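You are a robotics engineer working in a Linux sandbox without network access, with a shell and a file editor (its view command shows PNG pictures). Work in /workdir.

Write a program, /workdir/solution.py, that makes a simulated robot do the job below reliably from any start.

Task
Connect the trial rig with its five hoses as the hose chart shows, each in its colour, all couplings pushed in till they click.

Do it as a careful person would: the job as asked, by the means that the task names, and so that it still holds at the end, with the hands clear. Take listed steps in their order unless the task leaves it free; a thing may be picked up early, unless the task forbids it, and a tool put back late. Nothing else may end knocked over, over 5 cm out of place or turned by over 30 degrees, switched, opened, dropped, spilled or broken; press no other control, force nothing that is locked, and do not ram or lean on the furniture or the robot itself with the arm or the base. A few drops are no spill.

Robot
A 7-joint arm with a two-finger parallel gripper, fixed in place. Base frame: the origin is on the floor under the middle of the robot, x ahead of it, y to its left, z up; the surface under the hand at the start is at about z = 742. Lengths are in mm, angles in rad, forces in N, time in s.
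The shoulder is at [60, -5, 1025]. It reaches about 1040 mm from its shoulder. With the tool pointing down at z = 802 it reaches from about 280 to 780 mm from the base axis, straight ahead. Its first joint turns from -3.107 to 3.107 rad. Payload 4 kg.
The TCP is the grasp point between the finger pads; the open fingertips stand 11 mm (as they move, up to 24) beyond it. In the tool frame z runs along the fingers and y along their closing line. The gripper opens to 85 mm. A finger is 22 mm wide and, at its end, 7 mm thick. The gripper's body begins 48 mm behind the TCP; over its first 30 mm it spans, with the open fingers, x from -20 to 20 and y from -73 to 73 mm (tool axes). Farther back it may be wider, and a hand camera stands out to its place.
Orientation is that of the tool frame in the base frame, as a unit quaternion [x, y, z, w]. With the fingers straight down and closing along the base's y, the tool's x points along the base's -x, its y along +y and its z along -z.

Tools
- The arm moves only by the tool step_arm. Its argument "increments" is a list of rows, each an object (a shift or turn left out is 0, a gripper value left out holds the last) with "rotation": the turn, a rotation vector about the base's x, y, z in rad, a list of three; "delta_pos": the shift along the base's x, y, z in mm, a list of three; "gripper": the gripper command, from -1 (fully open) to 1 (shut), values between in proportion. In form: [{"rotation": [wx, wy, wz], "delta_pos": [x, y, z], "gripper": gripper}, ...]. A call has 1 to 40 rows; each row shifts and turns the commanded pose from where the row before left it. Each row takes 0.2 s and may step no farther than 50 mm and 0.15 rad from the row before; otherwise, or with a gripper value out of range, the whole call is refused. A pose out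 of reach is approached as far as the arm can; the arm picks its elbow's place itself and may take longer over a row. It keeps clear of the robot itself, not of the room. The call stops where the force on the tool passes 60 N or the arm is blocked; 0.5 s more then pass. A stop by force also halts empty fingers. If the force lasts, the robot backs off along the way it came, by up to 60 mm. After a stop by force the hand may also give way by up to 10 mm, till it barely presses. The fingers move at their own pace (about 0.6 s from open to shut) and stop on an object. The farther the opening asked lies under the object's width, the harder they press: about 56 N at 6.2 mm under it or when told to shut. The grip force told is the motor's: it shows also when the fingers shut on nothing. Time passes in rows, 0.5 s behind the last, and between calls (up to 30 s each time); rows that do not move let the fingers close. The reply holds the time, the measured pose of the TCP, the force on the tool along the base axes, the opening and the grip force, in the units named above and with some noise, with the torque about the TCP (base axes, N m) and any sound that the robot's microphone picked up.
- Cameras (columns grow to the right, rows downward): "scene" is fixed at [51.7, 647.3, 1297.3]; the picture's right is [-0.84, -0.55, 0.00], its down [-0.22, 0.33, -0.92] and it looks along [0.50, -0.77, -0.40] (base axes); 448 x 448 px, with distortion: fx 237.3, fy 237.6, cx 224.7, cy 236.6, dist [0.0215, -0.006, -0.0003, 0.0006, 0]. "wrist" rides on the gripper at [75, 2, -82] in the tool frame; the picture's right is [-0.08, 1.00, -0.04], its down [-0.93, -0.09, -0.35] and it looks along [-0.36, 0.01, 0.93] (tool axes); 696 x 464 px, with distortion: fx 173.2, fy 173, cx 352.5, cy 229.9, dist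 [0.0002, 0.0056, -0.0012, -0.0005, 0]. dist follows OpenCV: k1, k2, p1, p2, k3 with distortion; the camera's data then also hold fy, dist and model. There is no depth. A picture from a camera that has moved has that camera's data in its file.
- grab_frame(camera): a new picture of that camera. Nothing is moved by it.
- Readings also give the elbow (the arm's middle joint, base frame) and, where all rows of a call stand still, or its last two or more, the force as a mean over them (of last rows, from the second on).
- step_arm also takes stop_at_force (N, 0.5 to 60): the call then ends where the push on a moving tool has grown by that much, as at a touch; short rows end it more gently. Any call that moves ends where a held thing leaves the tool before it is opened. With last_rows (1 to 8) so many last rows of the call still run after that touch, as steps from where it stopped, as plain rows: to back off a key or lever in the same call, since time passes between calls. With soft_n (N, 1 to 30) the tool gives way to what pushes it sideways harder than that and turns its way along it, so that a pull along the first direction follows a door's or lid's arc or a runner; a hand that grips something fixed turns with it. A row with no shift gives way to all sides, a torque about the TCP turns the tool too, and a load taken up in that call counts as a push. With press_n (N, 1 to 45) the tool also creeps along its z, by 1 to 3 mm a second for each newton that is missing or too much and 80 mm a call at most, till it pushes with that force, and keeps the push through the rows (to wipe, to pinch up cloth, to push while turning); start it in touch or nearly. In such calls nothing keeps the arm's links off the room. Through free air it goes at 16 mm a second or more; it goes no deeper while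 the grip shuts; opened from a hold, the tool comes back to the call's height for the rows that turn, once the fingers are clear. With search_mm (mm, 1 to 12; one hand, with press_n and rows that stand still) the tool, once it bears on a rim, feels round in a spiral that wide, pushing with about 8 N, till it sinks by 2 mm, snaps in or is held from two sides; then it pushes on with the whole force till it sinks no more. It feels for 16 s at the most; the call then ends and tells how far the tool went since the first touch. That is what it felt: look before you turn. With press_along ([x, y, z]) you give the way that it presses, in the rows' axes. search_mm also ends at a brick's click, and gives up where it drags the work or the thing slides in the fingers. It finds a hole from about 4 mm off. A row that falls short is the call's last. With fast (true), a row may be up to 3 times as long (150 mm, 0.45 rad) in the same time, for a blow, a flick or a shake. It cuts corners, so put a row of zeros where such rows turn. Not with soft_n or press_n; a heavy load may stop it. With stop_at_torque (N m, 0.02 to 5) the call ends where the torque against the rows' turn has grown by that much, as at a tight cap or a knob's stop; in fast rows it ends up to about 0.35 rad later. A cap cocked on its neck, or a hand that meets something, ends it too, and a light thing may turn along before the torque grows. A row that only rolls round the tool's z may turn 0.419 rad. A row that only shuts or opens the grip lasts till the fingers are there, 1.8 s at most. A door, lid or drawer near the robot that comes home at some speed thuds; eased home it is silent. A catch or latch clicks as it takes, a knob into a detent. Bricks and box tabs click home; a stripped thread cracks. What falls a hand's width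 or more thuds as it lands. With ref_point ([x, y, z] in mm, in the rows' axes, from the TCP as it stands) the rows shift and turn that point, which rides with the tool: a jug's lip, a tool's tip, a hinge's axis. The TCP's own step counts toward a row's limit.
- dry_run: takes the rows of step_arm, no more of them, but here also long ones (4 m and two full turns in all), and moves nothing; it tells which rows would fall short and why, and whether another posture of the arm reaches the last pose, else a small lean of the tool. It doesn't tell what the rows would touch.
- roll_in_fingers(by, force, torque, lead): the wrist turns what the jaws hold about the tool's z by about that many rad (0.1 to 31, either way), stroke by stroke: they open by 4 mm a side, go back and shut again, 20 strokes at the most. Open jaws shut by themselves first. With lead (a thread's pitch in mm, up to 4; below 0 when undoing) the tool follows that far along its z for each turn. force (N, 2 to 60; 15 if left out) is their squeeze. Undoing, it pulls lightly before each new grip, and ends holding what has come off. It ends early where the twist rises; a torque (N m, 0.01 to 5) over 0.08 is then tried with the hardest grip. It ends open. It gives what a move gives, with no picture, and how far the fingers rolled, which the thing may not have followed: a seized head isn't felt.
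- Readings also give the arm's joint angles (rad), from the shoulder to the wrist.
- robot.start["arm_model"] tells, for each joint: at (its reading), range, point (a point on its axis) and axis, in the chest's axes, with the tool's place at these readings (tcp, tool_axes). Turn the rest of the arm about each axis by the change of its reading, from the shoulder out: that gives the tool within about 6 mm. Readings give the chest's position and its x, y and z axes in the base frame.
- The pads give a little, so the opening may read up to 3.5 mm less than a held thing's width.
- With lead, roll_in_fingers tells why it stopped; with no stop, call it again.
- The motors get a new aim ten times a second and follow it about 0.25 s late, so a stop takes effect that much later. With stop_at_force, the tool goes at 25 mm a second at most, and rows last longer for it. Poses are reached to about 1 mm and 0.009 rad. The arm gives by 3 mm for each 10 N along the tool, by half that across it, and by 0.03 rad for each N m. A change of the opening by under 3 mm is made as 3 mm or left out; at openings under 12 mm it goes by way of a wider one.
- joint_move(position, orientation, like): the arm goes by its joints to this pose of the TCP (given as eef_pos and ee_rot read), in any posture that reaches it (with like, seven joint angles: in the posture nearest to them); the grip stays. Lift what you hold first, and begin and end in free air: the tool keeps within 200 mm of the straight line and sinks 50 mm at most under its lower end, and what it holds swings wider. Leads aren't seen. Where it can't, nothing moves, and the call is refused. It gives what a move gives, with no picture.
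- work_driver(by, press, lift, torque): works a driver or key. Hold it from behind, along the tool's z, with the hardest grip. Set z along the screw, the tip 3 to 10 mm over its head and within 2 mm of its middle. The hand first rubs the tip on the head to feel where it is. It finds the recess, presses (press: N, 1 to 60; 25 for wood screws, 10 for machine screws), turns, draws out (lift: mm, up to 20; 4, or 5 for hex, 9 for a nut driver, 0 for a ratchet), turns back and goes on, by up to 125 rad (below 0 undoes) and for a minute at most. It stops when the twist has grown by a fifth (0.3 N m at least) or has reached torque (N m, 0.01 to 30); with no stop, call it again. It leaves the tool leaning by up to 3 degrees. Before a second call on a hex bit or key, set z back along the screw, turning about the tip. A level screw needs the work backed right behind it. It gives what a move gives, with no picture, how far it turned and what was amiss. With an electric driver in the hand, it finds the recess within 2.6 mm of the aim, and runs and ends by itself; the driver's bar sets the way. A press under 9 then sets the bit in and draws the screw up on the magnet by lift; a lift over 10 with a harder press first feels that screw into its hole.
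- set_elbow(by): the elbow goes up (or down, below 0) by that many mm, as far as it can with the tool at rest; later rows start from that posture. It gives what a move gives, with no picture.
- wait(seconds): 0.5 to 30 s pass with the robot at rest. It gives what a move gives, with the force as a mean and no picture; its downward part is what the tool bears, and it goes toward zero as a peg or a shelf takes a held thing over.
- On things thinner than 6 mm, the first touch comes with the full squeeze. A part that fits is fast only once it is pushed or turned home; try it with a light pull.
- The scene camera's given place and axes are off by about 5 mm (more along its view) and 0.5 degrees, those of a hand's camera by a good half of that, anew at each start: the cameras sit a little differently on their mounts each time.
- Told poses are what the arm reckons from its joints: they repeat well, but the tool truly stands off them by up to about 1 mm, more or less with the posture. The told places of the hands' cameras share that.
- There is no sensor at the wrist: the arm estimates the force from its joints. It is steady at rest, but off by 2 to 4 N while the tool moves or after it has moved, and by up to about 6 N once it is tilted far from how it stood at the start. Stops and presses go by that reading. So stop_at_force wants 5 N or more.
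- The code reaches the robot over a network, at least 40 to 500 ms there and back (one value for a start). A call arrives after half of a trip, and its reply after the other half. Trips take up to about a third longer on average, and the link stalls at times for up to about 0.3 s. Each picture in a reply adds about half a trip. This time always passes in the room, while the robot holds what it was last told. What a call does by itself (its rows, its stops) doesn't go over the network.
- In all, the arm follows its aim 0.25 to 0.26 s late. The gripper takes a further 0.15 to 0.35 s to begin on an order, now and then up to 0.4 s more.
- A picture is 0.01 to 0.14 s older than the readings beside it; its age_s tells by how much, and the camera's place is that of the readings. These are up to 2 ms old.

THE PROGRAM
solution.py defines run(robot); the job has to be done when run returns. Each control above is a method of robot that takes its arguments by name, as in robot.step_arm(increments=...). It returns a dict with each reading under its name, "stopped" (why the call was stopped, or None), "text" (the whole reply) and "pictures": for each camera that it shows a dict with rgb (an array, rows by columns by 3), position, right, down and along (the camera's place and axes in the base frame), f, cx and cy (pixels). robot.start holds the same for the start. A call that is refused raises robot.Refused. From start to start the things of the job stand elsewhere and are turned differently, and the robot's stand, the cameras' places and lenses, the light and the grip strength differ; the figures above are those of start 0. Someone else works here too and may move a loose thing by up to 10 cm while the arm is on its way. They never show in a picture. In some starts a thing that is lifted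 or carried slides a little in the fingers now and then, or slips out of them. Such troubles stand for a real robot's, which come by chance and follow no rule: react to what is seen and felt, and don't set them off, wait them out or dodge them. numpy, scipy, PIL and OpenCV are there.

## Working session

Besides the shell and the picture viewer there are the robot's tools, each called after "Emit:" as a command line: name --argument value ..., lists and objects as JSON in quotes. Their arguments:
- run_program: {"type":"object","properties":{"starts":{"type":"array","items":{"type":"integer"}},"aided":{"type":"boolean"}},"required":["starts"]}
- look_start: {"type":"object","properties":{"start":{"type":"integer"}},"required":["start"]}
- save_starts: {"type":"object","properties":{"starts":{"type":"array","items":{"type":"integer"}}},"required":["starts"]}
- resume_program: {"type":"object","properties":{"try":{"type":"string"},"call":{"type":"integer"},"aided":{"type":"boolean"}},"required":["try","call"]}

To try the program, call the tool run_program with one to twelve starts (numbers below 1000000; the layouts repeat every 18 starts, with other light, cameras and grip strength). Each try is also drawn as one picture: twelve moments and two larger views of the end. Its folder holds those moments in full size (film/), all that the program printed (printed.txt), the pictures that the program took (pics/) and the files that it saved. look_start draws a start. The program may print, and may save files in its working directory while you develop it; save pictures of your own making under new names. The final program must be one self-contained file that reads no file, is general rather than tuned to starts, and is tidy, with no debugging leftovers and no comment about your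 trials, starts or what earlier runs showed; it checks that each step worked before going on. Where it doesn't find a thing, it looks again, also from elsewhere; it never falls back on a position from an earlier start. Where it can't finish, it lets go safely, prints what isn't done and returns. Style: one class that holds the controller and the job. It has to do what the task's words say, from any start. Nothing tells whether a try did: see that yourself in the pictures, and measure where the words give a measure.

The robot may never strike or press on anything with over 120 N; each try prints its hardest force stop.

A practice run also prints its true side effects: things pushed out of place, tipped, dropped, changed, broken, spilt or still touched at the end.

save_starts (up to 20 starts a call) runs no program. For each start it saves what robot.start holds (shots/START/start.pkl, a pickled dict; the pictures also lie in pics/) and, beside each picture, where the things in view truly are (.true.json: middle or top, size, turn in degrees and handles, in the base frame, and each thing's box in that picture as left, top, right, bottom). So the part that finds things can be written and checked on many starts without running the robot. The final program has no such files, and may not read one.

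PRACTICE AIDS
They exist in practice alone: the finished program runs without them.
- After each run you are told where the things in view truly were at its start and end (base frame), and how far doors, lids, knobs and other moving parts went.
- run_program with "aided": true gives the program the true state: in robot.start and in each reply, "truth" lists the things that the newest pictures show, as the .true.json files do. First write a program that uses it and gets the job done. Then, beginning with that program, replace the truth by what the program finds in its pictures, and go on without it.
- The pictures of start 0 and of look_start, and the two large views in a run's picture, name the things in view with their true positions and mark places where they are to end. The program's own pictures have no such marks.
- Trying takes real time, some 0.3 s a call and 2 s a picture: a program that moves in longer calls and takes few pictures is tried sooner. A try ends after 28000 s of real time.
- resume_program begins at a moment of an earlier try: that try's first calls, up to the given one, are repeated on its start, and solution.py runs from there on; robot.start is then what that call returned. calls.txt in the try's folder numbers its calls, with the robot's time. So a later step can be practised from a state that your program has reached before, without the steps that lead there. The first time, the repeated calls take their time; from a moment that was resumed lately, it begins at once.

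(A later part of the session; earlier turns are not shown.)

```bash
cd /workdir && wc -l src/* && cat src/00_head.py src/10_arm.py
```

```text
   41 src/00_head.py
  185 src/10_arm.py
  140 src/20_rig.py
   47 src/30_chart.py
  257 src/40_see.py
   97 src/50_grip.py
  176 src/60_hand.py
  137 src/70_plan.py
 1080 total
"""Connect the trial rig with its five hoses as the hose chart shows.

Lengths are in mm and angles in rad. Places on the bench are given in the rig's
frame (s, t, h): s runs along the row of ports from left to right, t from the
ports' faces toward the robot, and h up from the bench.
"""
import itertools

import cv2
import numpy as np
from scipy import ndimage
from scipy.optimize import least_squares
from scipy.signal import find_peaks
from scipy.spatial import cKDTree
from scipy.spatial.transform import Rotation

UP = np.array([0.0, 0.0, 1.0])


def unit(v):
    return v / np.linalg.norm(v, axis=-1, keepdims=True)


def wrap(angle):
    return (angle + np.pi) % (2 * np.pi) - np.pi


def heading(yaw, dip=0.0):
    """Unit vector with that compass angle, pointing down by dip."""
    yaw, dip = np.broadcast_arrays(yaw, dip)
    return np.stack([np.cos(yaw) * np.cos(dip), np.sin(yaw) * np.cos(dip), -np.sin(dip)], -1)


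def hand_axes(yaw, pitch, roll=0.0):
    """Tool axes with the fingers down, leaning ahead by pitch and to the left by roll."""
    return Rotation.from_euler('ZXY', [yaw, roll, -pitch]).as_matrix() @ np.diag([-1.0, 1.0, -1.0])


class HoseJob:
    """The controller and the job."""

    BENCH_GUESS = 740.0
    PORT_HEIGHT, PORT_GAP, UNIT_SIZE = 38.5, 51.55, 72.0
    RING_RADIUS, BORE_RADIUS = 12.0, 4.0
    PORTS = 10
    COLOURS = ('yellow', 'green', 'red', 'blue', 'white')
    HUES = (275, 226, 349, 126)
    CHART_DISTANCE = 380.0
    BRASS, BENCH, SEEN = 5, 6, 7
    SLEEVE_RADIUS, SLEEVE_HALF, NOSE, NIPPLE, TAIL = 8.1, 12.0, 26.0, 13.5, 20.0
    OUTLINE = np.array([[22.5, 16, 6, 0, -6, -15], [3.5, 3.5, 8.5, 8.5, 8.5, 4.5]])
    WIDE, MOST_TURN, LEG_GAP, ROUNDS = 85.0, 1.8, 62.0, 40
    PUSHES = ((35.0, 0.03), (45.0, 0.045))
    DABS = ((0, 0.5), (0, 2.5), (0, -1.5), (2, 0.5), (-2, 0.5), (0, 4.5), (0, -3.5), (2, 2.5), (-2, 2.5), (2, -1.5),
            (-2, -1.5))
    CARRY_HEIGHT, HOP_HEIGHT = 310.0, 78.0
    HOSE_LENGTH, HOSE_RADIUS, FERRULE_RADIUS = 312.0, 3.0, 4.5
    CELL, STRIDE = 2.0, 6.0
    LEVELS = np.arange(-30.0, 86.0, 2.0)
    MOST_BEND = 2.0
    STAGING = ((400, 100, 360, 0.4), (480, 100, 400, 0.9), (500, 100, 420, 1.3), (420, -100, 400, 0.6))
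    POSTURE = [-0.3, 0.3, -0.8, 1.9, -2.65, -0.8, -0.6]

    def __init__(self, robot):
        self.robot = robot
        self.reading = robot.start
        self.aim = self.pose()
        model = robot.start['arm_model']
        joints = np.array(model['point'])
        self.shoulder = joints[1] + robot.start['chest position']
        self.arm_length = np.linalg.norm(joints[3] - joints[1]) + np.linalg.norm(joints[5] - joints[3])
        self.hand_length = np.linalg.norm(joints[5] - model['tcp'])
        position, axes = self.pose()
        picture = robot.start['pictures']['wrist']
        self.eye = (picture['position'] - position) @ axes
        self.focal = picture['f']
        self.eye_error = np.zeros(6)
        self.origin, self.yaw = np.array([0.0, 0.0, self.BENCH_GUESS]), 0.0
        self.size, self.port_height = 1.0, self.PORT_HEIGHT
        self.ports = self.links = self.plan = self.bench_colour = self.bench_span = None
        self.ends, self.bodies = [], {}
        self.clicked, self.misses, self.parked = set(), [], []
        self.pushes = [0] * self.PORTS
        self.click_heard = self.doubted = False
        self.random = np.random.default_rng(0)

    # ------------------------------------------------------------------ arm

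    def pose(self):
        return np.array(self.reading['eef_pos']), Rotation.from_quat(self.reading['ee_rot']).as_matrix()

    def step(self, rows, **options):
        """Run rows and keep track of the commanded pose. Returns whether they ran to their end."""
        self.reading = self.robot.step_arm(increments=rows, **options)
        self.click_heard |= 'snap' in str(self.reading.get('heard'))
        arrived = not self.reading['stopped'] and 'out of reach' not in self.reading['text']
        position, axes = self.aim
        for row in rows:
            position = position + row.get('delta_pos', 0.0)
            axes = Rotation.from_rotvec(row.get('rotation', [0, 0, 0])).as_matrix() @ axes
        self.aim = (position, axes) if arrived and 'press_n' not in options else self.pose()
        return arrived

    def move(self, *path, pace=35.0, opening=None, **options):
        """Go through (position, axes) poses in straight lines, pace mm a row. Returns whether the hand got there."""
        rows, (position, axes) = [], self.aim
        for goal, goal_axes in path:
            shift, turn = goal - position, Rotation.from_matrix(goal_axes @ axes.T).as_rotvec()
            count = int(max(1, np.ceil(np.linalg.norm(shift) / pace), np.ceil(np.linalg.norm(turn) / 0.13)))
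            rows += [{'delta_pos': (shift / count).tolist(), 'rotation': (turn / count).tolist()} for _ in range(count)]
            position, axes = goal, goal_axes
        if opening is not None:
            rows[0]['gripper'] = 1 - opening / 42.5
        return all(self.step(rows[first:first + 40], **options) for first in range(0, len(rows), 40))

    def set_opening(self, opening):
        self.step([{'gripper': 1 - opening / 42.5}])

    def spare_reach(self, position, axes):
        """How much farther out the hand could go, by the arm's length and by the bend of its wrist."""
        wrist = position - self.hand_length * axes[:, 2] - self.shoulder
        stretch = min(np.linalg.norm(wrist) / self.arm_length, 1)
        forearm = stretch * unit(wrist) - np.sqrt(1 - stretch ** 2) * unit(np.cross(np.cross(wrist, UP), wrist))
        return min(self.arm_length - np.linalg.norm(wrist), 150 * (self.MOST_BEND - np.arccos(forearm @ axes[:, 2])))

    def elbow_circle(self):
        """The wrist and the elbow from the shoulder, and how far the elbow is swung from its highest place."""
        (position, axes), elbow = self.pose(), self.reading['elbow'] - self.shoulder
        wrist = position - self.hand_length * axes[:, 2] - self.shoulder
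        aside = unit(np.cross(wrist, UP))
        return wrist, elbow, np.arctan2(elbow @ aside, elbow @ np.cross(aside, unit(wrist)))

    def swing_elbow(self, least, load=lambda forearms: 0):
        """Swing the elbow out by at least some angle, to where the load is lowest."""
        wrist, elbow, swing = self.elbow_circle()
        changes = np.copysign(np.arange(least, 1.16, 0.02), swing) - swing
        elbows = Rotation.from_rotvec(np.outer(changes, unit(wrist))).apply(elbow)
        best = np.argmin(load(unit(wrist - elbows)) + 0.1 * np.abs(changes))
        if abs(changes[best]) > 0.12:
            self.reading = self.robot.set_elbow(by=float(elbows[best, 2] - elbow[2]))

    def brace(self):
        """Let the wrist's joints share the load of a push toward the rig."""
        along = self.pose()[1][:, 2]
        moment = np.cross(along, heading(self.yaw))
        self.swing_elbow(0.2, lambda forearms: np.abs([forearms, unit(np.cross(forearms, along))] @ moment).max(0).clip(0.62))

    def take_posture(self):
        """Keep the wrist turned over, so that its last joint is far from its stops, and the elbow out, so that it stays so."""
        for x, y, h, pitch in np.repeat(self.STAGING, 2, axis=0):
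            *_, twist, bend, _ = self.reading['joint angles']
            if bend < 0 or np.cos(twist) < 0:
                return self.swing_elbow(0.6)
            position, axes = np.array([x, y, self.origin[2] + h]), hand_axes(0.0, pitch)
            try:
                self.reading = self.robot.joint_move(position=position.tolist(), like=self.POSTURE,
                                                     orientation=Rotation.from_matrix(axes).as_quat().tolist())
                self.aim = self.pose()
            except self.robot.Refused:
                self.move((position, axes))

    # --------------------------------------------------------------- camera

    def rig_axes(self):
        return np.array([heading(self.yaw - np.pi / 2), -heading(self.yaw), UP])

    def to_base(self, place):
        return self.origin + np.asarray(place, float) @ self.rig_axes()

    def to_rig(self, point):
        return (point - self.origin) @ self.rig_axes().T

    def shoot(self):
        return self.make_view(self.robot.grab_frame(camera='wrist')['pictures']['wrist'])

    def make_view(self, picture):
        told = Rotation.from_matrix(np.array([picture['right'], picture['down'], picture['along']])).as_matrix()
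        view = {'rgb': np.asarray(picture['rgb'], np.float32), 'told': (np.array(picture['position']), told),
                'lens': np.array([[picture['f'], 0, picture['cx']], [0, picture.get('fy', picture['f']), picture['cy']],
                                  [0, 0, 1]]), 'dist': np.array(picture.get('dist', np.zeros(5)), float),
                'hand': self.pose(), 'opening': self.reading['opening']}
        return self.mounted(view, self.eye_error)

    @staticmethod
    def mounted(view, error):
        """The view with the error of the camera's mount (shift and turn in its own axes) taken out."""
        position, axes = view['told']
        return dict(view, at=position + error[:3] @ axes, axes=Rotation.from_rotvec(error[3:]).as_matrix() @ axes)

    @staticmethod
    def project(view, points):
        """Pixels of points; those far outside the field of view land far outside the picture."""
        local = (points - view['at']) @ view['axes'].T
        depth = np.maximum(local[..., 2], 1e-3)
        x, y = local[..., 0] / depth, local[..., 1] / depth
        r2 = x * x + y * y
        k1, k2, p1, p2, k3 = view['dist']
        gain = 1 + r2 * (k1 + r2 * (k2 + r2 * k3))
        lens = view['lens']
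        u = lens[0, 0] * (x * gain + 2 * p1 * x * y + p2 * (r2 + 2 * x * x)) + lens[0, 2]
        v = lens[1, 1] * (y * gain + 2 * p2 * x * y + p1 * (r2 + 2 * y * y)) + lens[1, 2]
        return np.stack([np.where(r2 < 2.6, u, -99.0), np.where(r2 < 2.6, v, -99.0)], -1)

    @staticmethod
    def cast(view, pixels, point, normal=UP):
        """Where the rays through pixels meet a plane."""
        flat = cv2.undistortPoints(np.asarray(pixels, float).reshape(-1, 1, 2), view['lens'], view['dist'])[:, 0]
        rays = np.column_stack([flat, np.ones(len(flat))]) @ view['axes']
        return view['at'] + rays * ((point - view['at']) @ normal / (rays @ normal))[:, None]

    @staticmethod
    def sample(image, pixels, outside=0.0):
        """Values of an image at a two-dimensional array of pixels."""
        return cv2.remap(image, pixels.astype(np.float32), None, cv2.INTER_LINEAR, borderValue=(outside,) * 4)

    def look_from(self, place, turn=0.0, pitch=0.0, roll=0.0, opening=None):
        """Take a picture with the camera at a place of the rig's frame."""
        while True:
            axes = hand_axes(self.yaw + turn, pitch, roll)
            position = self.to_base(place) - axes @ self.eye
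            if self.spare_reach(position, axes) > 15:
                break
            place = self.to_rig(self.to_base(place) + 10 * unit((self.shoulder - position) * [1, 1, 0]))
        self.move((position, axes), opening=opening)
        return self.shoot()
```

```bash
cd /workdir && cat src/50_grip.py src/60_hand.py
```

```text
    # ---------------------------------------------------------------- grips

    def hand_at(self, grip, pose):
        """The hand's pose that holds the gripped part at a pose (s, t, h, turn, dip)."""
        axes = hand_axes(self.yaw + pose[3], grip['lean'] - pose[4])
        place = self.to_base(self.along(np.asarray(pose, float), grip['shift']))
        return place - (self.finger_tip(2 * grip['radius']) - grip['depth']) * axes[:, 2], axes

    def clearance(self, hand, opening, balls):
        """The gaps between the hand, with all that is between its fingers, and some balls."""
        x, y, z = ((self.to_base(balls[:, :3]) - hand[0]) @ hand[1]).T
        back = self.finger_tip(opening) - z
        gaps = []
        for start, width, thickness in ((0, 11, 6.5), (9, 11, 12.5), (35, 20, 15), (41, 20, 32), (55, 20, 45)):
            beyond = np.array([np.abs(x) - width, np.abs(y) - opening / 2 - thickness, start - back])
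            gaps.append(np.linalg.norm(np.maximum(beyond, 0), axis=0) + np.minimum(beyond.max(0), 0))
        gaps.append(np.linalg.norm(np.array([x, y, z]).T - self.eye, axis=1) - 25)
        return np.min(gaps, 0) - balls[:, 3]

    def give(self, balls):
        """How far balls may be pushed aside: a raised hose bends easily, though not near its ports."""
        _, t, h, radius = balls.T
        return np.clip(np.minimum(h / 4 - 1, t / 5 - 9), 0, 8) * (radius == self.HOSE_RADIUS)

    def can_stand(self, hand):
        """Whether the hand reaches a pose and keeps off the rig there."""
        corners = [(x, y * side, z) for side in (-1, 1) for xs, y, z in
                   (((-11, 11), 22, 24), ((-20, 20), 45, -12), ((-40, 40), 60, -55), ((-70, 100), 45, -95)) for x in xs]
        s, t, h = self.to_rig(hand[0] + np.array(corners) @ hand[1].T).T
        hits = self.beside_rig(s) & (((t < 1) & (h < self.UNIT_SIZE + 10)) | (t < -55))
        return self.spare_reach(*hand) > 8 and not hits.any()

    def other_hoses(self, colour):
        return np.vstack([np.zeros((0, 4))] + [body for other, body in self.bodies.items() if other != colour])

    def grips(self, end):
        """All ways to take a hose near one end. Those marked as true hold the coupling so that it can be plugged."""
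        body, others = end['body'], self.other_hoses(end['colour'])
        run = np.r_[0, np.cumsum(np.linalg.norm(np.diff(body[:, :3], axis=0), axis=1))] - self.OUTLINE[0, 0]
        # pose of the part, shift of the fingers along it, its radius, how far it is behind the sleeve, cost
        spots = [(end['pose'], shift, self.SLEEVE_RADIUS, 0, cost) for shift, cost in
                 ((-3, 0), (-6, 1), (-9, 3), (-14, 5), (4, 2), (11, 5), (15, 8))]
        spots.append((end['pose'], -25, self.FERRULE_RADIUS, 0, 7))
        for k in range(9, len(body) // 2, 2):
            s, t, h = unit(body[k - 2, :3] - body[k + 2, :3])
            spots.append((np.r_[body[k, :3], np.arctan2(-s, -t), -np.arcsin(h)], 0, self.HOSE_RADIUS, run[k], 3 + run[k] / 3))
        # room on either side of the part, and how far the hand is off its middle
        straddles = ((7, 0), (4, 0), (2, 0), (4, 3.5), (4, -3.5), (4, 6), (4, -6))
        for (pose, shift, radius, behind, cost), pitch, (margin, aside) in itertools.product(
                spots, (-0.15, 0.0, 0.1, 0.2, 0.3, 0.4, 0.5, 0.6), straddles):
            if aside and radius < self.SLEEVE_RADIUS:
                continue
            balls = np.vstack([others, body[(run > behind - shift + 30) | ((run < behind - 30) & (behind > 0))]])
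            tried = self.tries_at(self.along(pose, shift))
            backward = abs(wrap(pose[3])) > self.MOST_TURN
            pose = np.r_[pose[:3] + aside * heading(-pose[3]), wrap(pose[3] + np.pi * backward), pose[4] * (-1) ** backward]
            shift = -shift if backward else shift
            depth = min(8.0, (max(self.along(pose, shift)[2], radius) - 11 * abs(np.sin(pitch))) / np.cos(pitch))
            grip = {'end': end, 'pose': pose, 'shift': shift, 'radius': radius, 'behind': behind, 'backward': backward,
                    'lean': pitch + pose[4], 'depth': depth, 'opening': 2 * (radius + margin)}
            hand = self.hand_at(grip, pose)
            if depth < 1.5 or (radius == self.SLEEVE_RADIUS and self.cover(grip) < 6) or not self.can_stand(hand):
                continue
            gaps = self.clearance(hand, grip['opening'], balls)
            grip['gap'] = np.min(gaps + self.give(balls), initial=20)
            grip['true'] = self.cover(grip) > 12.5 and shift < 0 and not backward and grip['lean'] - shift / 30 > 0.33
            grip['cost'] = (cost + 0.5 * (7 - margin) + 0.8 * abs(aside) + 8 * abs(grip['lean'] - 0.25) + max(0, 4 - depth)
                            + 3 * max(0, 2 - grip['gap']) + 0.7 * np.max(2 - gaps, initial=0) + 4 * tried)
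            yield grip

    def tries_at(self, place):
        return sum(np.linalg.norm(miss - place) < 7 for miss in self.misses)

    def shoulder_grip(self, end):
        """The grip for a coupling that is part way in: on its ferrule, with the pads' corners behind the sleeve."""
        shift, radius, lean = ((-28, self.FERRULE_RADIUS, 0.55), (-4, self.SLEEVE_RADIUS, 0.55))[self.pushes[end['port']] % 2]
        return {'end': end, 'pose': end['pose'], 'shift': shift, 'radius': radius, 'behind': 0, 'backward': False,
                'lean': lean, 'depth': 3 + radius, 'opening': 2 * (radius + 6)}

    def cover(self, grip):
        """The length over which the pads bear on the sleeve's sides."""
        ahead = np.arange(-self.SLEEVE_HALF - 0.75, self.SLEEVE_HALF + 1, 0.5) - grip['shift']
        on_pad = (np.abs(ahead * np.cos(grip['lean'])) < 11) & (grip['depth'] - ahead * np.sin(grip['lean']) > 1)
        return 0.5 * on_pad.sum() * (grip['radius'] == self.SLEEVE_RADIUS)

    def overlaid(self, end):
        """For each hose that lies on this one, how much it is in the way when this end is lifted."""
        body, found = end['body'], {}
        for colour, other in {**self.bodies, end['colour']: body}.items():
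            apart = np.linalg.norm(body[:, None, :2] - other[:, :2], axis=-1)
            under, over = np.nonzero((apart < 0.75 * (body[:, 3:] + other[:, 3])) & (other[:, 2] > body[:, 2:3] + 2))
            if colour == end['colour']:
                under = under[over > under + 12]
            if len(under):
                found[colour] = 20 - 8 * under.min() / len(body)
        return found

    # ------------------------------------------------------------- handling

    def within_reach(self, hand):
        position, axes = hand
        while self.spare_reach(position, axes) < 15:
            position = position + 5 * unit((self.shoulder - position) * [1, 1, 0])
        return position, axes

    def drawn_back(self, hand, distance):
        return hand[0] - distance * hand[1][:, 2], hand[1]

    def settle(self):
        """Take out what the hand stands off its commanded pose."""
        goal = self.aim[0]
        for _ in range(2):
            self.step([{'delta_pos': np.clip(goal - self.pose()[0], -4, 4).tolist()}])

    def still_there(self, end):
        view = self.probed(self.classify(self.shoot()), end['colour'])
        nudges = np.array(list(itertools.product((-2, 0, 2), (-2, 0, 2), [0], [0], [0])))
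        views = self.views_of([view], end['pose'][:3])
        return not views or self.coupling_score(views, end['pose'] + nudges).max() > 0.25

    def take(self, grip):
        """Take hold, unless the coupling has moved. Returns whether the hand holds what it should."""
        hand = self.hand_at(grip, grip['pose'])
        self.take_posture()
        self.move(self.within_reach(self.drawn_back(hand, 110)), opening=self.WIDE)
        self.doubted = not self.doubted and not self.still_there(grip['end'])
        if self.doubted:
            return False
        self.move(self.within_reach(self.drawn_back(hand, 60)), opening=grip['opening'], pace=10)
        if not self.move(self.drawn_back(hand, 16), pace=5, stop_at_force=15):
            return False
        self.settle()
        if not self.move(self.drawn_back(self.aim, -16), pace=2.5, stop_at_force=15):
            return False
        self.set_opening(0)
        position, axes = self.pose()
        grip['width'] = self.reading['opening']
        grip['depth'] += (position - hand[0]) @ axes[:, 2]
        return -4 < grip['width'] - 2 * grip['radius'] < 2.5

    def holds(self, grip):
        return 'width' in grip and self.reading['opening'] > max(grip['width'] - 4.5, 2.5)

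    def carry(self, grip, *poses, **options):
        """Move the held part through poses, nose up where they are far. Returns whether it got there, still held."""
        path = []
        for pose in np.array(poses, float):
            while self.spare_reach(*self.hand_at(grip, pose)) < 15 and grip['lean'] - pose[4] < 0.5 + pose[2] / 500:
                pose[4] -= 0.03
            path.append(self.within_reach(self.hand_at(grip, pose)))
        return self.move(*path, **options) and self.holds(grip)

    def way_out(self, grip):
        """The nearest pose from which the part just taken rises clear of the rig and of the hoses above it."""
        position, axes = self.pose()
        now = np.r_[0, 0, 0, wrap(np.arctan2(-axes[0, 1], axes[1, 1]) - self.yaw), 0]
        now[:3] = self.rig_axes() @ (position - self.hand_at(grip, now)[0]) + [0, 0, 6]
        now[1] = max(now[1], 45)
        balls = self.other_hoses(grip['end']['colour'])
        balls = balls[balls[:, 2] > now[2] + 4]

        def cost(pose):
            apart = np.linalg.norm(self.along(pose, self.OUTLINE[0])[:, None, :2] - balls[:, :2], axis=-1)
            caught = np.max(self.OUTLINE[1][:, None] + balls[:, 3] + 3 - apart, initial=0)
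            pushed = np.max(-self.clearance(self.hand_at(grip, pose), 16, balls), initial=0)
            return np.linalg.norm(pose - now) + 10 * (caught + pushed)

        return min((now + [s, t, 0, 0, 0] for s in range(-36, 37, 6) for t in (0, 12, 24)), key=cost)

    def fly(self, grip, s, t, turn=0.0):
        """Lift a hose, wholly unless its other end is plugged in, and bring it over a place."""
        out = self.way_out(grip)
        if not self.carry(grip, out, out + [0, 8, max(5, self.HOP_HEIGHT - out[2]), 0, 0], pace=16, stop_at_force=14):
            return False
        if not self.is_loose(grip['end']['colour']):
            return self.carry(grip, [s, t, self.HOP_HEIGHT, turn, 0], pace=16, stop_at_force=14)
        self.take_posture()
        if not self.carry(grip, [out[0], np.clip(out[1], 55, 110), self.CARRY_HEIGHT, out[3], 0], pace=16):
            return False
        self.take_posture()
        return self.carry(grip, [s, t, self.CARRY_HEIGHT, turn, 0], pace=20)

    def let_go(self, grip):
        """Open the hand, after lowering what it still holds up high, and draw it back."""
        position, axes = self.aim = self.pose()
        _, t, h = self.to_rig(position)
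        if h > self.HOP_HEIGHT and self.holds(grip):
            self.move((position + [0, max(0, 70 - t), 35 - h] @ self.rig_axes(), axes), pace=10, stop_at_force=15)
        self.set_opening(2 * grip['radius'] + 10)
        clear = self.within_reach(self.drawn_back(self.aim, 60))
        self.move(clear, self.within_reach((clear[0] + UP * max(0, 150 - self.to_rig(clear[0])[2]), clear[1])), pace=20)

    def park(self, grip, s, t):
        """Lay the held hose down with its coupling at s, t."""
        turn = np.copysign(self.MOST_TURN, grip['pose'][3]) * grip['backward']
        behind, clear = min(grip['behind'], 120), max(t, self.NOSE + 6)
        if not (self.fly(grip, s, clear, turn) and self.carry(grip, [s, clear + behind, 40, turn, 0], pace=14)):
            return False
        self.carry(grip, [s, clear + behind, 11, turn, 0], [s, t + behind, 10, turn, 0], pace=4, stop_at_force=8)
        return self.holds(grip)

    def plug(self, grip, port):
        """Bring the held coupling to its port, unless it is in there, and push it in. Returns whether it stays in."""
        loose = grip['end']['port'] is None
        if loose and not (self.cover(grip) > 9 and self.bring(grip, port)):
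            return False
        self.brace()
        self.pushes[port] += not loose
        return (not loose or self.enter(grip, port)) and self.push_home(grip, port)

    def bring(self, grip, port):
        """Carry a coupling up to its port, so that a free other end lands near the rig beside it."""
        mouth, end = self.ports[port], grip['end']
        if self.is_loose(end['colour']):
            narrow = any(0 < (self.ports[other] - mouth) * end['side'] < 120 for other in self.clicked)
            s = mouth - end['side'] * (25 if narrow else 5)
            landed = self.fly(grip, s, 55) and self.carry(grip, [s, 15, 280, 0, 0], [s, 15, 220, 0, 0],
                                                          [s, 55, 130, 0, 0], [s, 50, self.HOP_HEIGHT, 0, 0], pace=12)
        else:
            landed = self.fly(grip, mouth, 50)
        return landed and self.carry(grip, self.at_port(port, [0, 8, 0]), pace=5, stop_at_force=15)

    def at_port(self, port, offset):
        """The pose of a coupling whose tip is at an offset (s, t, h) from a port's mouth."""
        return np.r_[self.port_place(port) + offset + [0, self.size * self.NOSE, 0], 0, 0]

    def tip_offset(self, grip, port):
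        """The offset (s, t, h) of the held coupling's tip from a port's mouth."""
        (position, axes), (flush, flush_axes) = self.pose(), self.hand_at(grip, self.at_port(port, 0))
        mouth = self.to_base(self.port_place(port))
        return self.rig_axes() @ (position + axes @ flush_axes.T @ (mouth - flush) - mouth)

    def enter(self, grip, port):
        """Dab the tip at the port, round its middle, till it goes in. Rubbing would turn it in the fingers."""
        way = heading(self.yaw)
        for s, h in self.DABS:
            if not self.carry(grip, self.at_port(port, [s, 4, h]), pace=5):
                return False
            self.settle()
            for stroke, depth in ((11, 2.0), (4, 3.3)):
                self.move((self.aim[0] + stroke * way, self.aim[1]), pace=2)
                if -self.tip_offset(grip, port)[1] < depth:
                    break
            else:
                return True
            self.move((self.aim[0] - 11 * way, self.aim[1]), pace=4)
        return False

    def push_home(self, grip, port):
        """Push the coupling on till it clicks, else try it with a light pull. Returns whether it stays in.

        The hand gives way to the sides and is turned against the arm's sag, since a tilted nose wedges in the bore.
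        Whenever the coupling sticks, the hand nods a little farther, and in the end it pushes harder.
        """
        way, mouth = heading(self.yaw), self.to_base(self.port_place(port))
        nods = np.array([0, -1, -2, -1, 0, 1, 2, 3, 4, 3, 1, -1, -3, -4, -3, -1])
        stages = [(push, size * nod) for push, size in self.PUSHES for nod in nods]
        entry = offset = self.tip_offset(grip, port)
        for _ in range(70):
            slid = -offset[1] > self.size * self.NIPPLE + min(-grip['shift'] - 0.5, 7) or not self.holds(grip)
            if self.click_heard or slid or not stages:
                break
            (position, axes), (push, nod), force = self.pose(), stages[0], np.array(self.reading['wrist_force'])
            turn = Rotation.from_matrix(hand_axes(self.yaw, grip['lean'] + nod) @ axes.T).as_rotvec().clip(-0.07, 0.07)
            drift = offset - entry
            s, _, h = np.clip(0.2 * self.rig_axes() @ force - drift + np.clip(drift, -1.2, 1.2), -1.5, 1.5)
            shift = [s, -np.clip(0.5 * (push + force @ way), -4, 4), h] @ self.rig_axes()
            self.step([{'delta_pos': (shift + np.cross(turn, position - mouth)).tolist(), 'rotation': turn.tolist()}])
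            before, offset = offset, self.tip_offset(grip, port)
            if before[1] - offset[1] < 0.5 and -force @ way > 0.8 * push - 5:
                stages.pop(0)
        self.move(self.pose(), pace=8)
        return self.click_heard or not self.move((self.aim[0] - 22 * way, self.aim[1]), pace=2, stop_at_force=6)
```

```bash
cd /workdir && cat src/70_plan.py; cat build.py rec.py devc.py exp.py; cat lg.sh ed.py
```

```text
    # ----------------------------------------------------------------- plan

    def make_plan(self):
        """Order the hoses so that each one's free end comes to lie clear of the couplings plugged in before.

        The plan lists each colour with the ports that may be plugged first. It is built from the last hose backward.
        """
        left, self.plan = list(range(len(self.COLOURS))), []
        while left:
            rooms = {}
            for colour in left:
                taken = self.ports[[port for other in left if other != colour for port in self.links[other]]]
                rests = self.ports[self.links[colour]] + [self.LEG_GAP, -self.LEG_GAP]
                rooms[colour] = np.min(np.abs(rests[:, None] - taken), 1, initial=45)
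            colour = max(left, key=lambda colour: (rooms[colour].max(), self.links[colour][1]))
            self.plan.insert(0, (colour, self.links[colour][rooms[colour] == rooms[colour].max()]))
            left.remove(colour)

    def undone(self):
        return [entry for entry in self.plan if not self.clicked.issuperset(self.links[entry[0]])]

    def is_loose(self, colour):
        return colour in self.bodies and all(end['port'] is None for end in self.ends if end['colour'] == colour) \
            and self.clicked.isdisjoint(self.links[colour])

    def in_the_way(self, colour):
        """The loose hoses that have to be moved before this one is plugged in."""
        low, high = self.ports[self.links[colour]]
        found = set()
        for other, body in self.bodies.items():
            s, t, _, radius = body.T
            inside = np.minimum(s - low, high - s) + np.where(radius > self.HOSE_RADIUS, 25, 0)
            if other != colour and self.is_loose(other) and ((inside > 0) & (t < 230)).any():
                found.add(other)
        for _ in self.COLOURS:
            for end in self.ends:
                if end['colour'] == colour or end['colour'] in found:
                    found |= set(filter(self.is_loose, self.overlaid(end)))
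        return {other for other in found if self.parked.count(other) < 4}

    def free_place(self, grip):
        """Where (s, t) to lay a hose down so that it lies alone and doesn't hinder those that come before it.

        A hose that is plugged in at one end goes beside that end, its nose between two units so that it stays there.
        """
        end = grip['end']
        colour, side = end['colour'], end['side']
        if not self.is_loose(colour):
            return end['body'][-1, 0] - side * 54, 18
        undone = [other for other, _ in self.undone()]
        before = undone[:undone.index(colour)]
        stretches = [self.ports[self.links[other]] + [-25, 25] for other in before]

        def cost(s):
            low, high = sorted([s - side * 20, s + side * 110])
            beyond = max(self.bench_span[0] + 30 - low, high - self.bench_span[1] + 30, 0)
            beyond += max(0, *(30 - self.spare_reach(*self.hand_at(grip, [edge, 70, 10, 0, 0])) for edge in (low, high)))
            crowd = sum(max(0, np.minimum(body[:, 0] - low, high - body[:, 0]).max() + 28)
                        * (0.8 if other in undone[len(before):] else 2) for other, body in self.bodies.items() if other != colour)
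            hinders = sum(max(0, min(high - a, b - low, 30) + 5) * weight
                          for (a, b), weight in zip(stretches, (4, 0.5, 0.33, 0.25)))
            return 5 * beyond + crowd + hinders + abs(s - end['pose'][0]) / 200

        return min(np.arange(*self.bench_span, 5), key=cost), 70

    def best_plug(self, colour, first_ports):
        """The best grip and the port for the next end of a hose, or None."""
        ends = [end for end in self.ends if end['colour'] == colour]
        free = [port for port in self.links[colour] if port not in self.clicked]
        choices = []
        for end in ends:
            if end['port'] in free:
                return self.shoulder_grip(end), end['port']
            port = free[0 if end['side'] > 0 else -1]
            ready = port in first_ports and (end['plain'] or self.parked.count(colour) > 2)
            if end['port'] is None and (ready or not self.is_loose(colour)):
                choices += [(grip, port) for grip in self.grips(end)
                            if grip['true'] and grip['gap'] > -0.5 - 0.5 * self.parked.count(colour)
                            and self.spare_reach(*self.hand_at(grip, self.at_port(port, [0, -34, 0]))) > 12]
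        return min(choices, key=lambda choice: choice[0]['cost'], default=None)

    def advance(self):
        """Do the one next thing: lay a hose out of the way, or plug an end in."""
        colour, first_ports = self.undone()[0]
        movers = self.in_the_way(colour)
        choice = None if movers else self.best_plug(colour, first_ports)
        if choice:
            (grip, *goal), act = choice, self.plug
        else:
            ends = [end for end in self.ends if end['colour'] in (movers or {colour}) and end['port'] is None]
            grips = [(grip['cost'] + burden, grip) for end in ends for burden in [sum(self.overlaid(end).values())]
                     for grip in self.grips(end)]
            if not grips:
                return
            grip, act = min(grips, key=lambda entry: entry[0])[1], self.park
            goal = self.free_place(grip)
        self.click_heard = False
        taken = self.take(grip)
        placed = taken and act(grip, *goal)
        if taken and choice and not placed and self.holds(grip):
            self.park(grip, *self.free_place(grip))
        self.let_go(grip)
        if choice and self.click_heard:
            self.clicked.update(goal)
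        elif placed and not choice:
            self.parked.append(grip['end']['colour'])
        else:
            self.misses.append(self.along(grip['pose'], grip['shift']))

    def connect(self):
        low, high = -60.0, self.ports[-1] + 60
        for _ in range(self.ROUNDS):
            self.survey(low, high)
            for colour, ports in enumerate(self.links):
                ends = [end for end in self.ends if end['colour'] == colour and end['whole']]
                if ends:
                    self.clicked -= set(ports) - {end['port'] for end in ends}
            if not self.undone():
                return
            if len(self.ends) < self.PORTS and high - low < self.ports[-1] + 480:
                low, high = -160.0, self.ports[-1] + 330
                continue
            self.advance()
            spread = np.concatenate([body[:, 0] for body in self.bodies.values()]
                                    + [self.to_rig(self.pose()[0])[0] + [-60, 60]])
            low, high = max(min(spread.min(), -30), -160), max(spread.max(), self.ports[-1] + 30)

    def run(self):
        self.take_posture()
        if not self.find_rig():
            return print('Not done: the row of ports was not found; no hose is connected.')
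        if not self.read_chart():
            return print('Not done: the hose chart could not be read; no hose is connected.')
        self.make_plan()
        self.connect()
        for colour, _ in self.undone():
            print(f'Not done: the {self.COLOURS[colour]} hose is not connected at both ends.')
import sys,glob
core=''.join(open(f).read() for f in sorted(glob.glob('/workdir/src/*.py')))
open('/workdir/core.py','w').write(core)
extra=''.join(open('/workdir/'+f).read() for f in sys.argv[1:])
open('/workdir/solution.py','w').write(core+('\n\n'+extra if extra else ''))
import pickle, time, traceback, sys
class Rec:
    def __init__(self, robot, start=None):
        self._r = robot; self.start = start or robot.start; self.Refused = robot.Refused
        self.f = open('calls.pkl', 'wb'); self.n = 0; self.truth = robot.start.get('truth')
        self._put('start', {}, self.start)
    def _put(self, name, kw, r):
        st = [f.name for f in traceback.extract_stack()[:-2] if f.filename.endswith('solution.py')]
        r = dict(r); r['pictures'] = {k: dict(p, rgb=cv2.imencode('.png', np.asarray(p['rgb']))[1]) for k, p in r.get('pictures', {}).items()}
        pickle.dump((self.n, name, kw, r, st), self.f); self.f.flush()
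    def note(self, **kw):
        pickle.dump((self.n, 'note', kw, {}, []), self.f); self.f.flush()
    def __getattr__(self, name):
        def call(**kw):
            r = getattr(self._r, name)(**kw); self.n += 1
            self.truth = r.get('truth')
            self._put(name, kw, r)
            return r
        return call
class Dev(HoseJob):
    ROUNDS = 26
    def log(self, *a):
        with open('log.txt', 'a') as f: print('[%d t%d]' % (self.robot.n, self.reading['time_s']), *a, file=f)
        self.fails += 'FAIL' in str(a)
    def make_plan(self):
        super().make_plan()
        self.robot.note(ports=self.ports, origin=self.origin, yaw=self.yaw, eye_error=self.eye_error, links=self.links, plan=self.plan)
        self.log('plan', [(self.COLOURS[c], self.links[c].tolist()) for c, l in self.plan], 'f', self.focal)
    def survey(self, low, high):
        if self.fails >= self.MAXF or len(self.parked) > 10: raise KeyboardInterrupt
        n = self.robot.n; super().survey(low, high)
        self.robot.note(survey=(n, low, high), ends=self.ends, bodies=self.bodies, bench_span=self.bench_span, clicked=set(self.clicked), parked=list(self.parked), misses=list(self.misses))
        bad = [self.COLOURS[c] for c in range(5) if sum(e['colour'] == c and e['whole'] for e in self.ends) < 2]
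        if bad: self.log('survey: not whole', bad)
    def take(self, grip):
        n = self.robot.n; ok = super().take(grip)
        self.robot.note(take=n, grip=grip, ok=ok)
        self.log('take', self.COLOURS[grip['end']['colour']], np.round(grip['pose'][:3]), np.round(grip['pose'][3:], 2), ' '.join('%s %.1f' % (k[:3], grip.get(k, -1)) for k in ('shift', 'behind', 'lean', 'opening', 'gap', 'width')), 'F%d' % self.reading['gripper_force'], 'ok' if ok else 'FAIL %s' % self.reading['stopped'])
        return ok
    def park(self, grip, s, t):
        ok = super().park(grip, s, t); self.log('  park', round(s), t, 'ok' if ok else 'FAIL %s' % self.reading['stopped']); return ok
    def plug(self, grip, port):
        n = self.robot.n; ok = super().plug(grip, port)
        self.robot.note(plug=n, port=port, ok=ok, grip=grip)
        self.log('  plug', port, 'peak %d' % self.peak, 'ok' if self.click_heard else 'FAIL %s' % self.reading['stopped'], self.robot.n - self.n0); return ok
    def push_home(self, grip, port):
        self.peak = 0; self.n0 = self.robot.n; return super().push_home(grip, port)
    def enter(self, grip, port):
        n = self.robot.n; ok = super().enter(grip, port)
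        if self.robot.n - n > 5 or not ok: self.log('    dabs', (self.robot.n - n) // 5, ok, np.round(self.tip_offset(grip, port), 1))
        return ok
    peak = n0 = fails = 0
    MAXF = 6
    def step(self, rows, **kw):
        ok = super().step(rows, **kw); r = self.reading['stopped'] or (not ok and 'SHORT ' + str(self.reading['joint angles'])); self.peak = max(self.peak, np.linalg.norm(self.reading['wrist_force']))
        if 'search_mm' in kw: self.log('    search', self.reading.get('the tool went since the first touch'), (r or '')[18:50])
        elif r: self.log('    STOP', r[:90])
        if self.reading.get('heard') not in (None, 'snap'): self.log('    HEARD', self.reading['heard'])
        return ok
def run(robot):
    t = time.time(); j = Dev(Rec(robot))
    try: j.run()
    except KeyboardInterrupt: print('aborted')
    print('clicked', len(j.clicked), 'parked', len(j.parked), 'misses', len(j.misses), 'wall', round(time.time() - t))
#!/bin/bash
# compact logs: only plugs, failures and specials
for d in runs/$1*; do echo "== $d"; python3 - $d <<'P'
import sys,re
out=[]
for l in open(sys.argv[1]+'/log.txt'):
    l=l.rstrip(); n=l[1:].split()[0]; b=l.split('] ',1)[1].strip()
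    if b.startswith('take') and b.endswith('ok'): out.append('%s:%s'%(n,b.split()[1][0].upper()))
    elif b.startswith('park') and b.endswith('ok'): out.append('>'+b.split()[1])
    elif b.startswith('plug') and ' ok' in b: w=b.split(); out.append('P%s(%sN,%s)'%(w[1],w[3],w[-1]))
    elif b.startswith('search'): out.append('s')
    elif b.startswith('plan'): pass
    else: out.append('\n   '+n+' '+re.sub(r'stopped in |; the comm.*|the force on the tool ','',b)[:150]+'\n')
print(re.sub(r'\n\s*\n','\n',' '.join(out)).rstrip())
P
done
def sub(fn,a,b):
    fn='/workdir/src/'+fn
    s=open(fn).read(); assert s.count(a)==1,(fn,s.count(a),a); open(fn,'w').write(s.replace(a,b))
def cut(fn,a,b,new):
    fn='/workdir/src/'+fn
    s=open(fn).read(); i=s.index(a); k=s.index(b,i+1) if b else len(s); open(fn,'w').write(s[:i]+new+s[k:])
```

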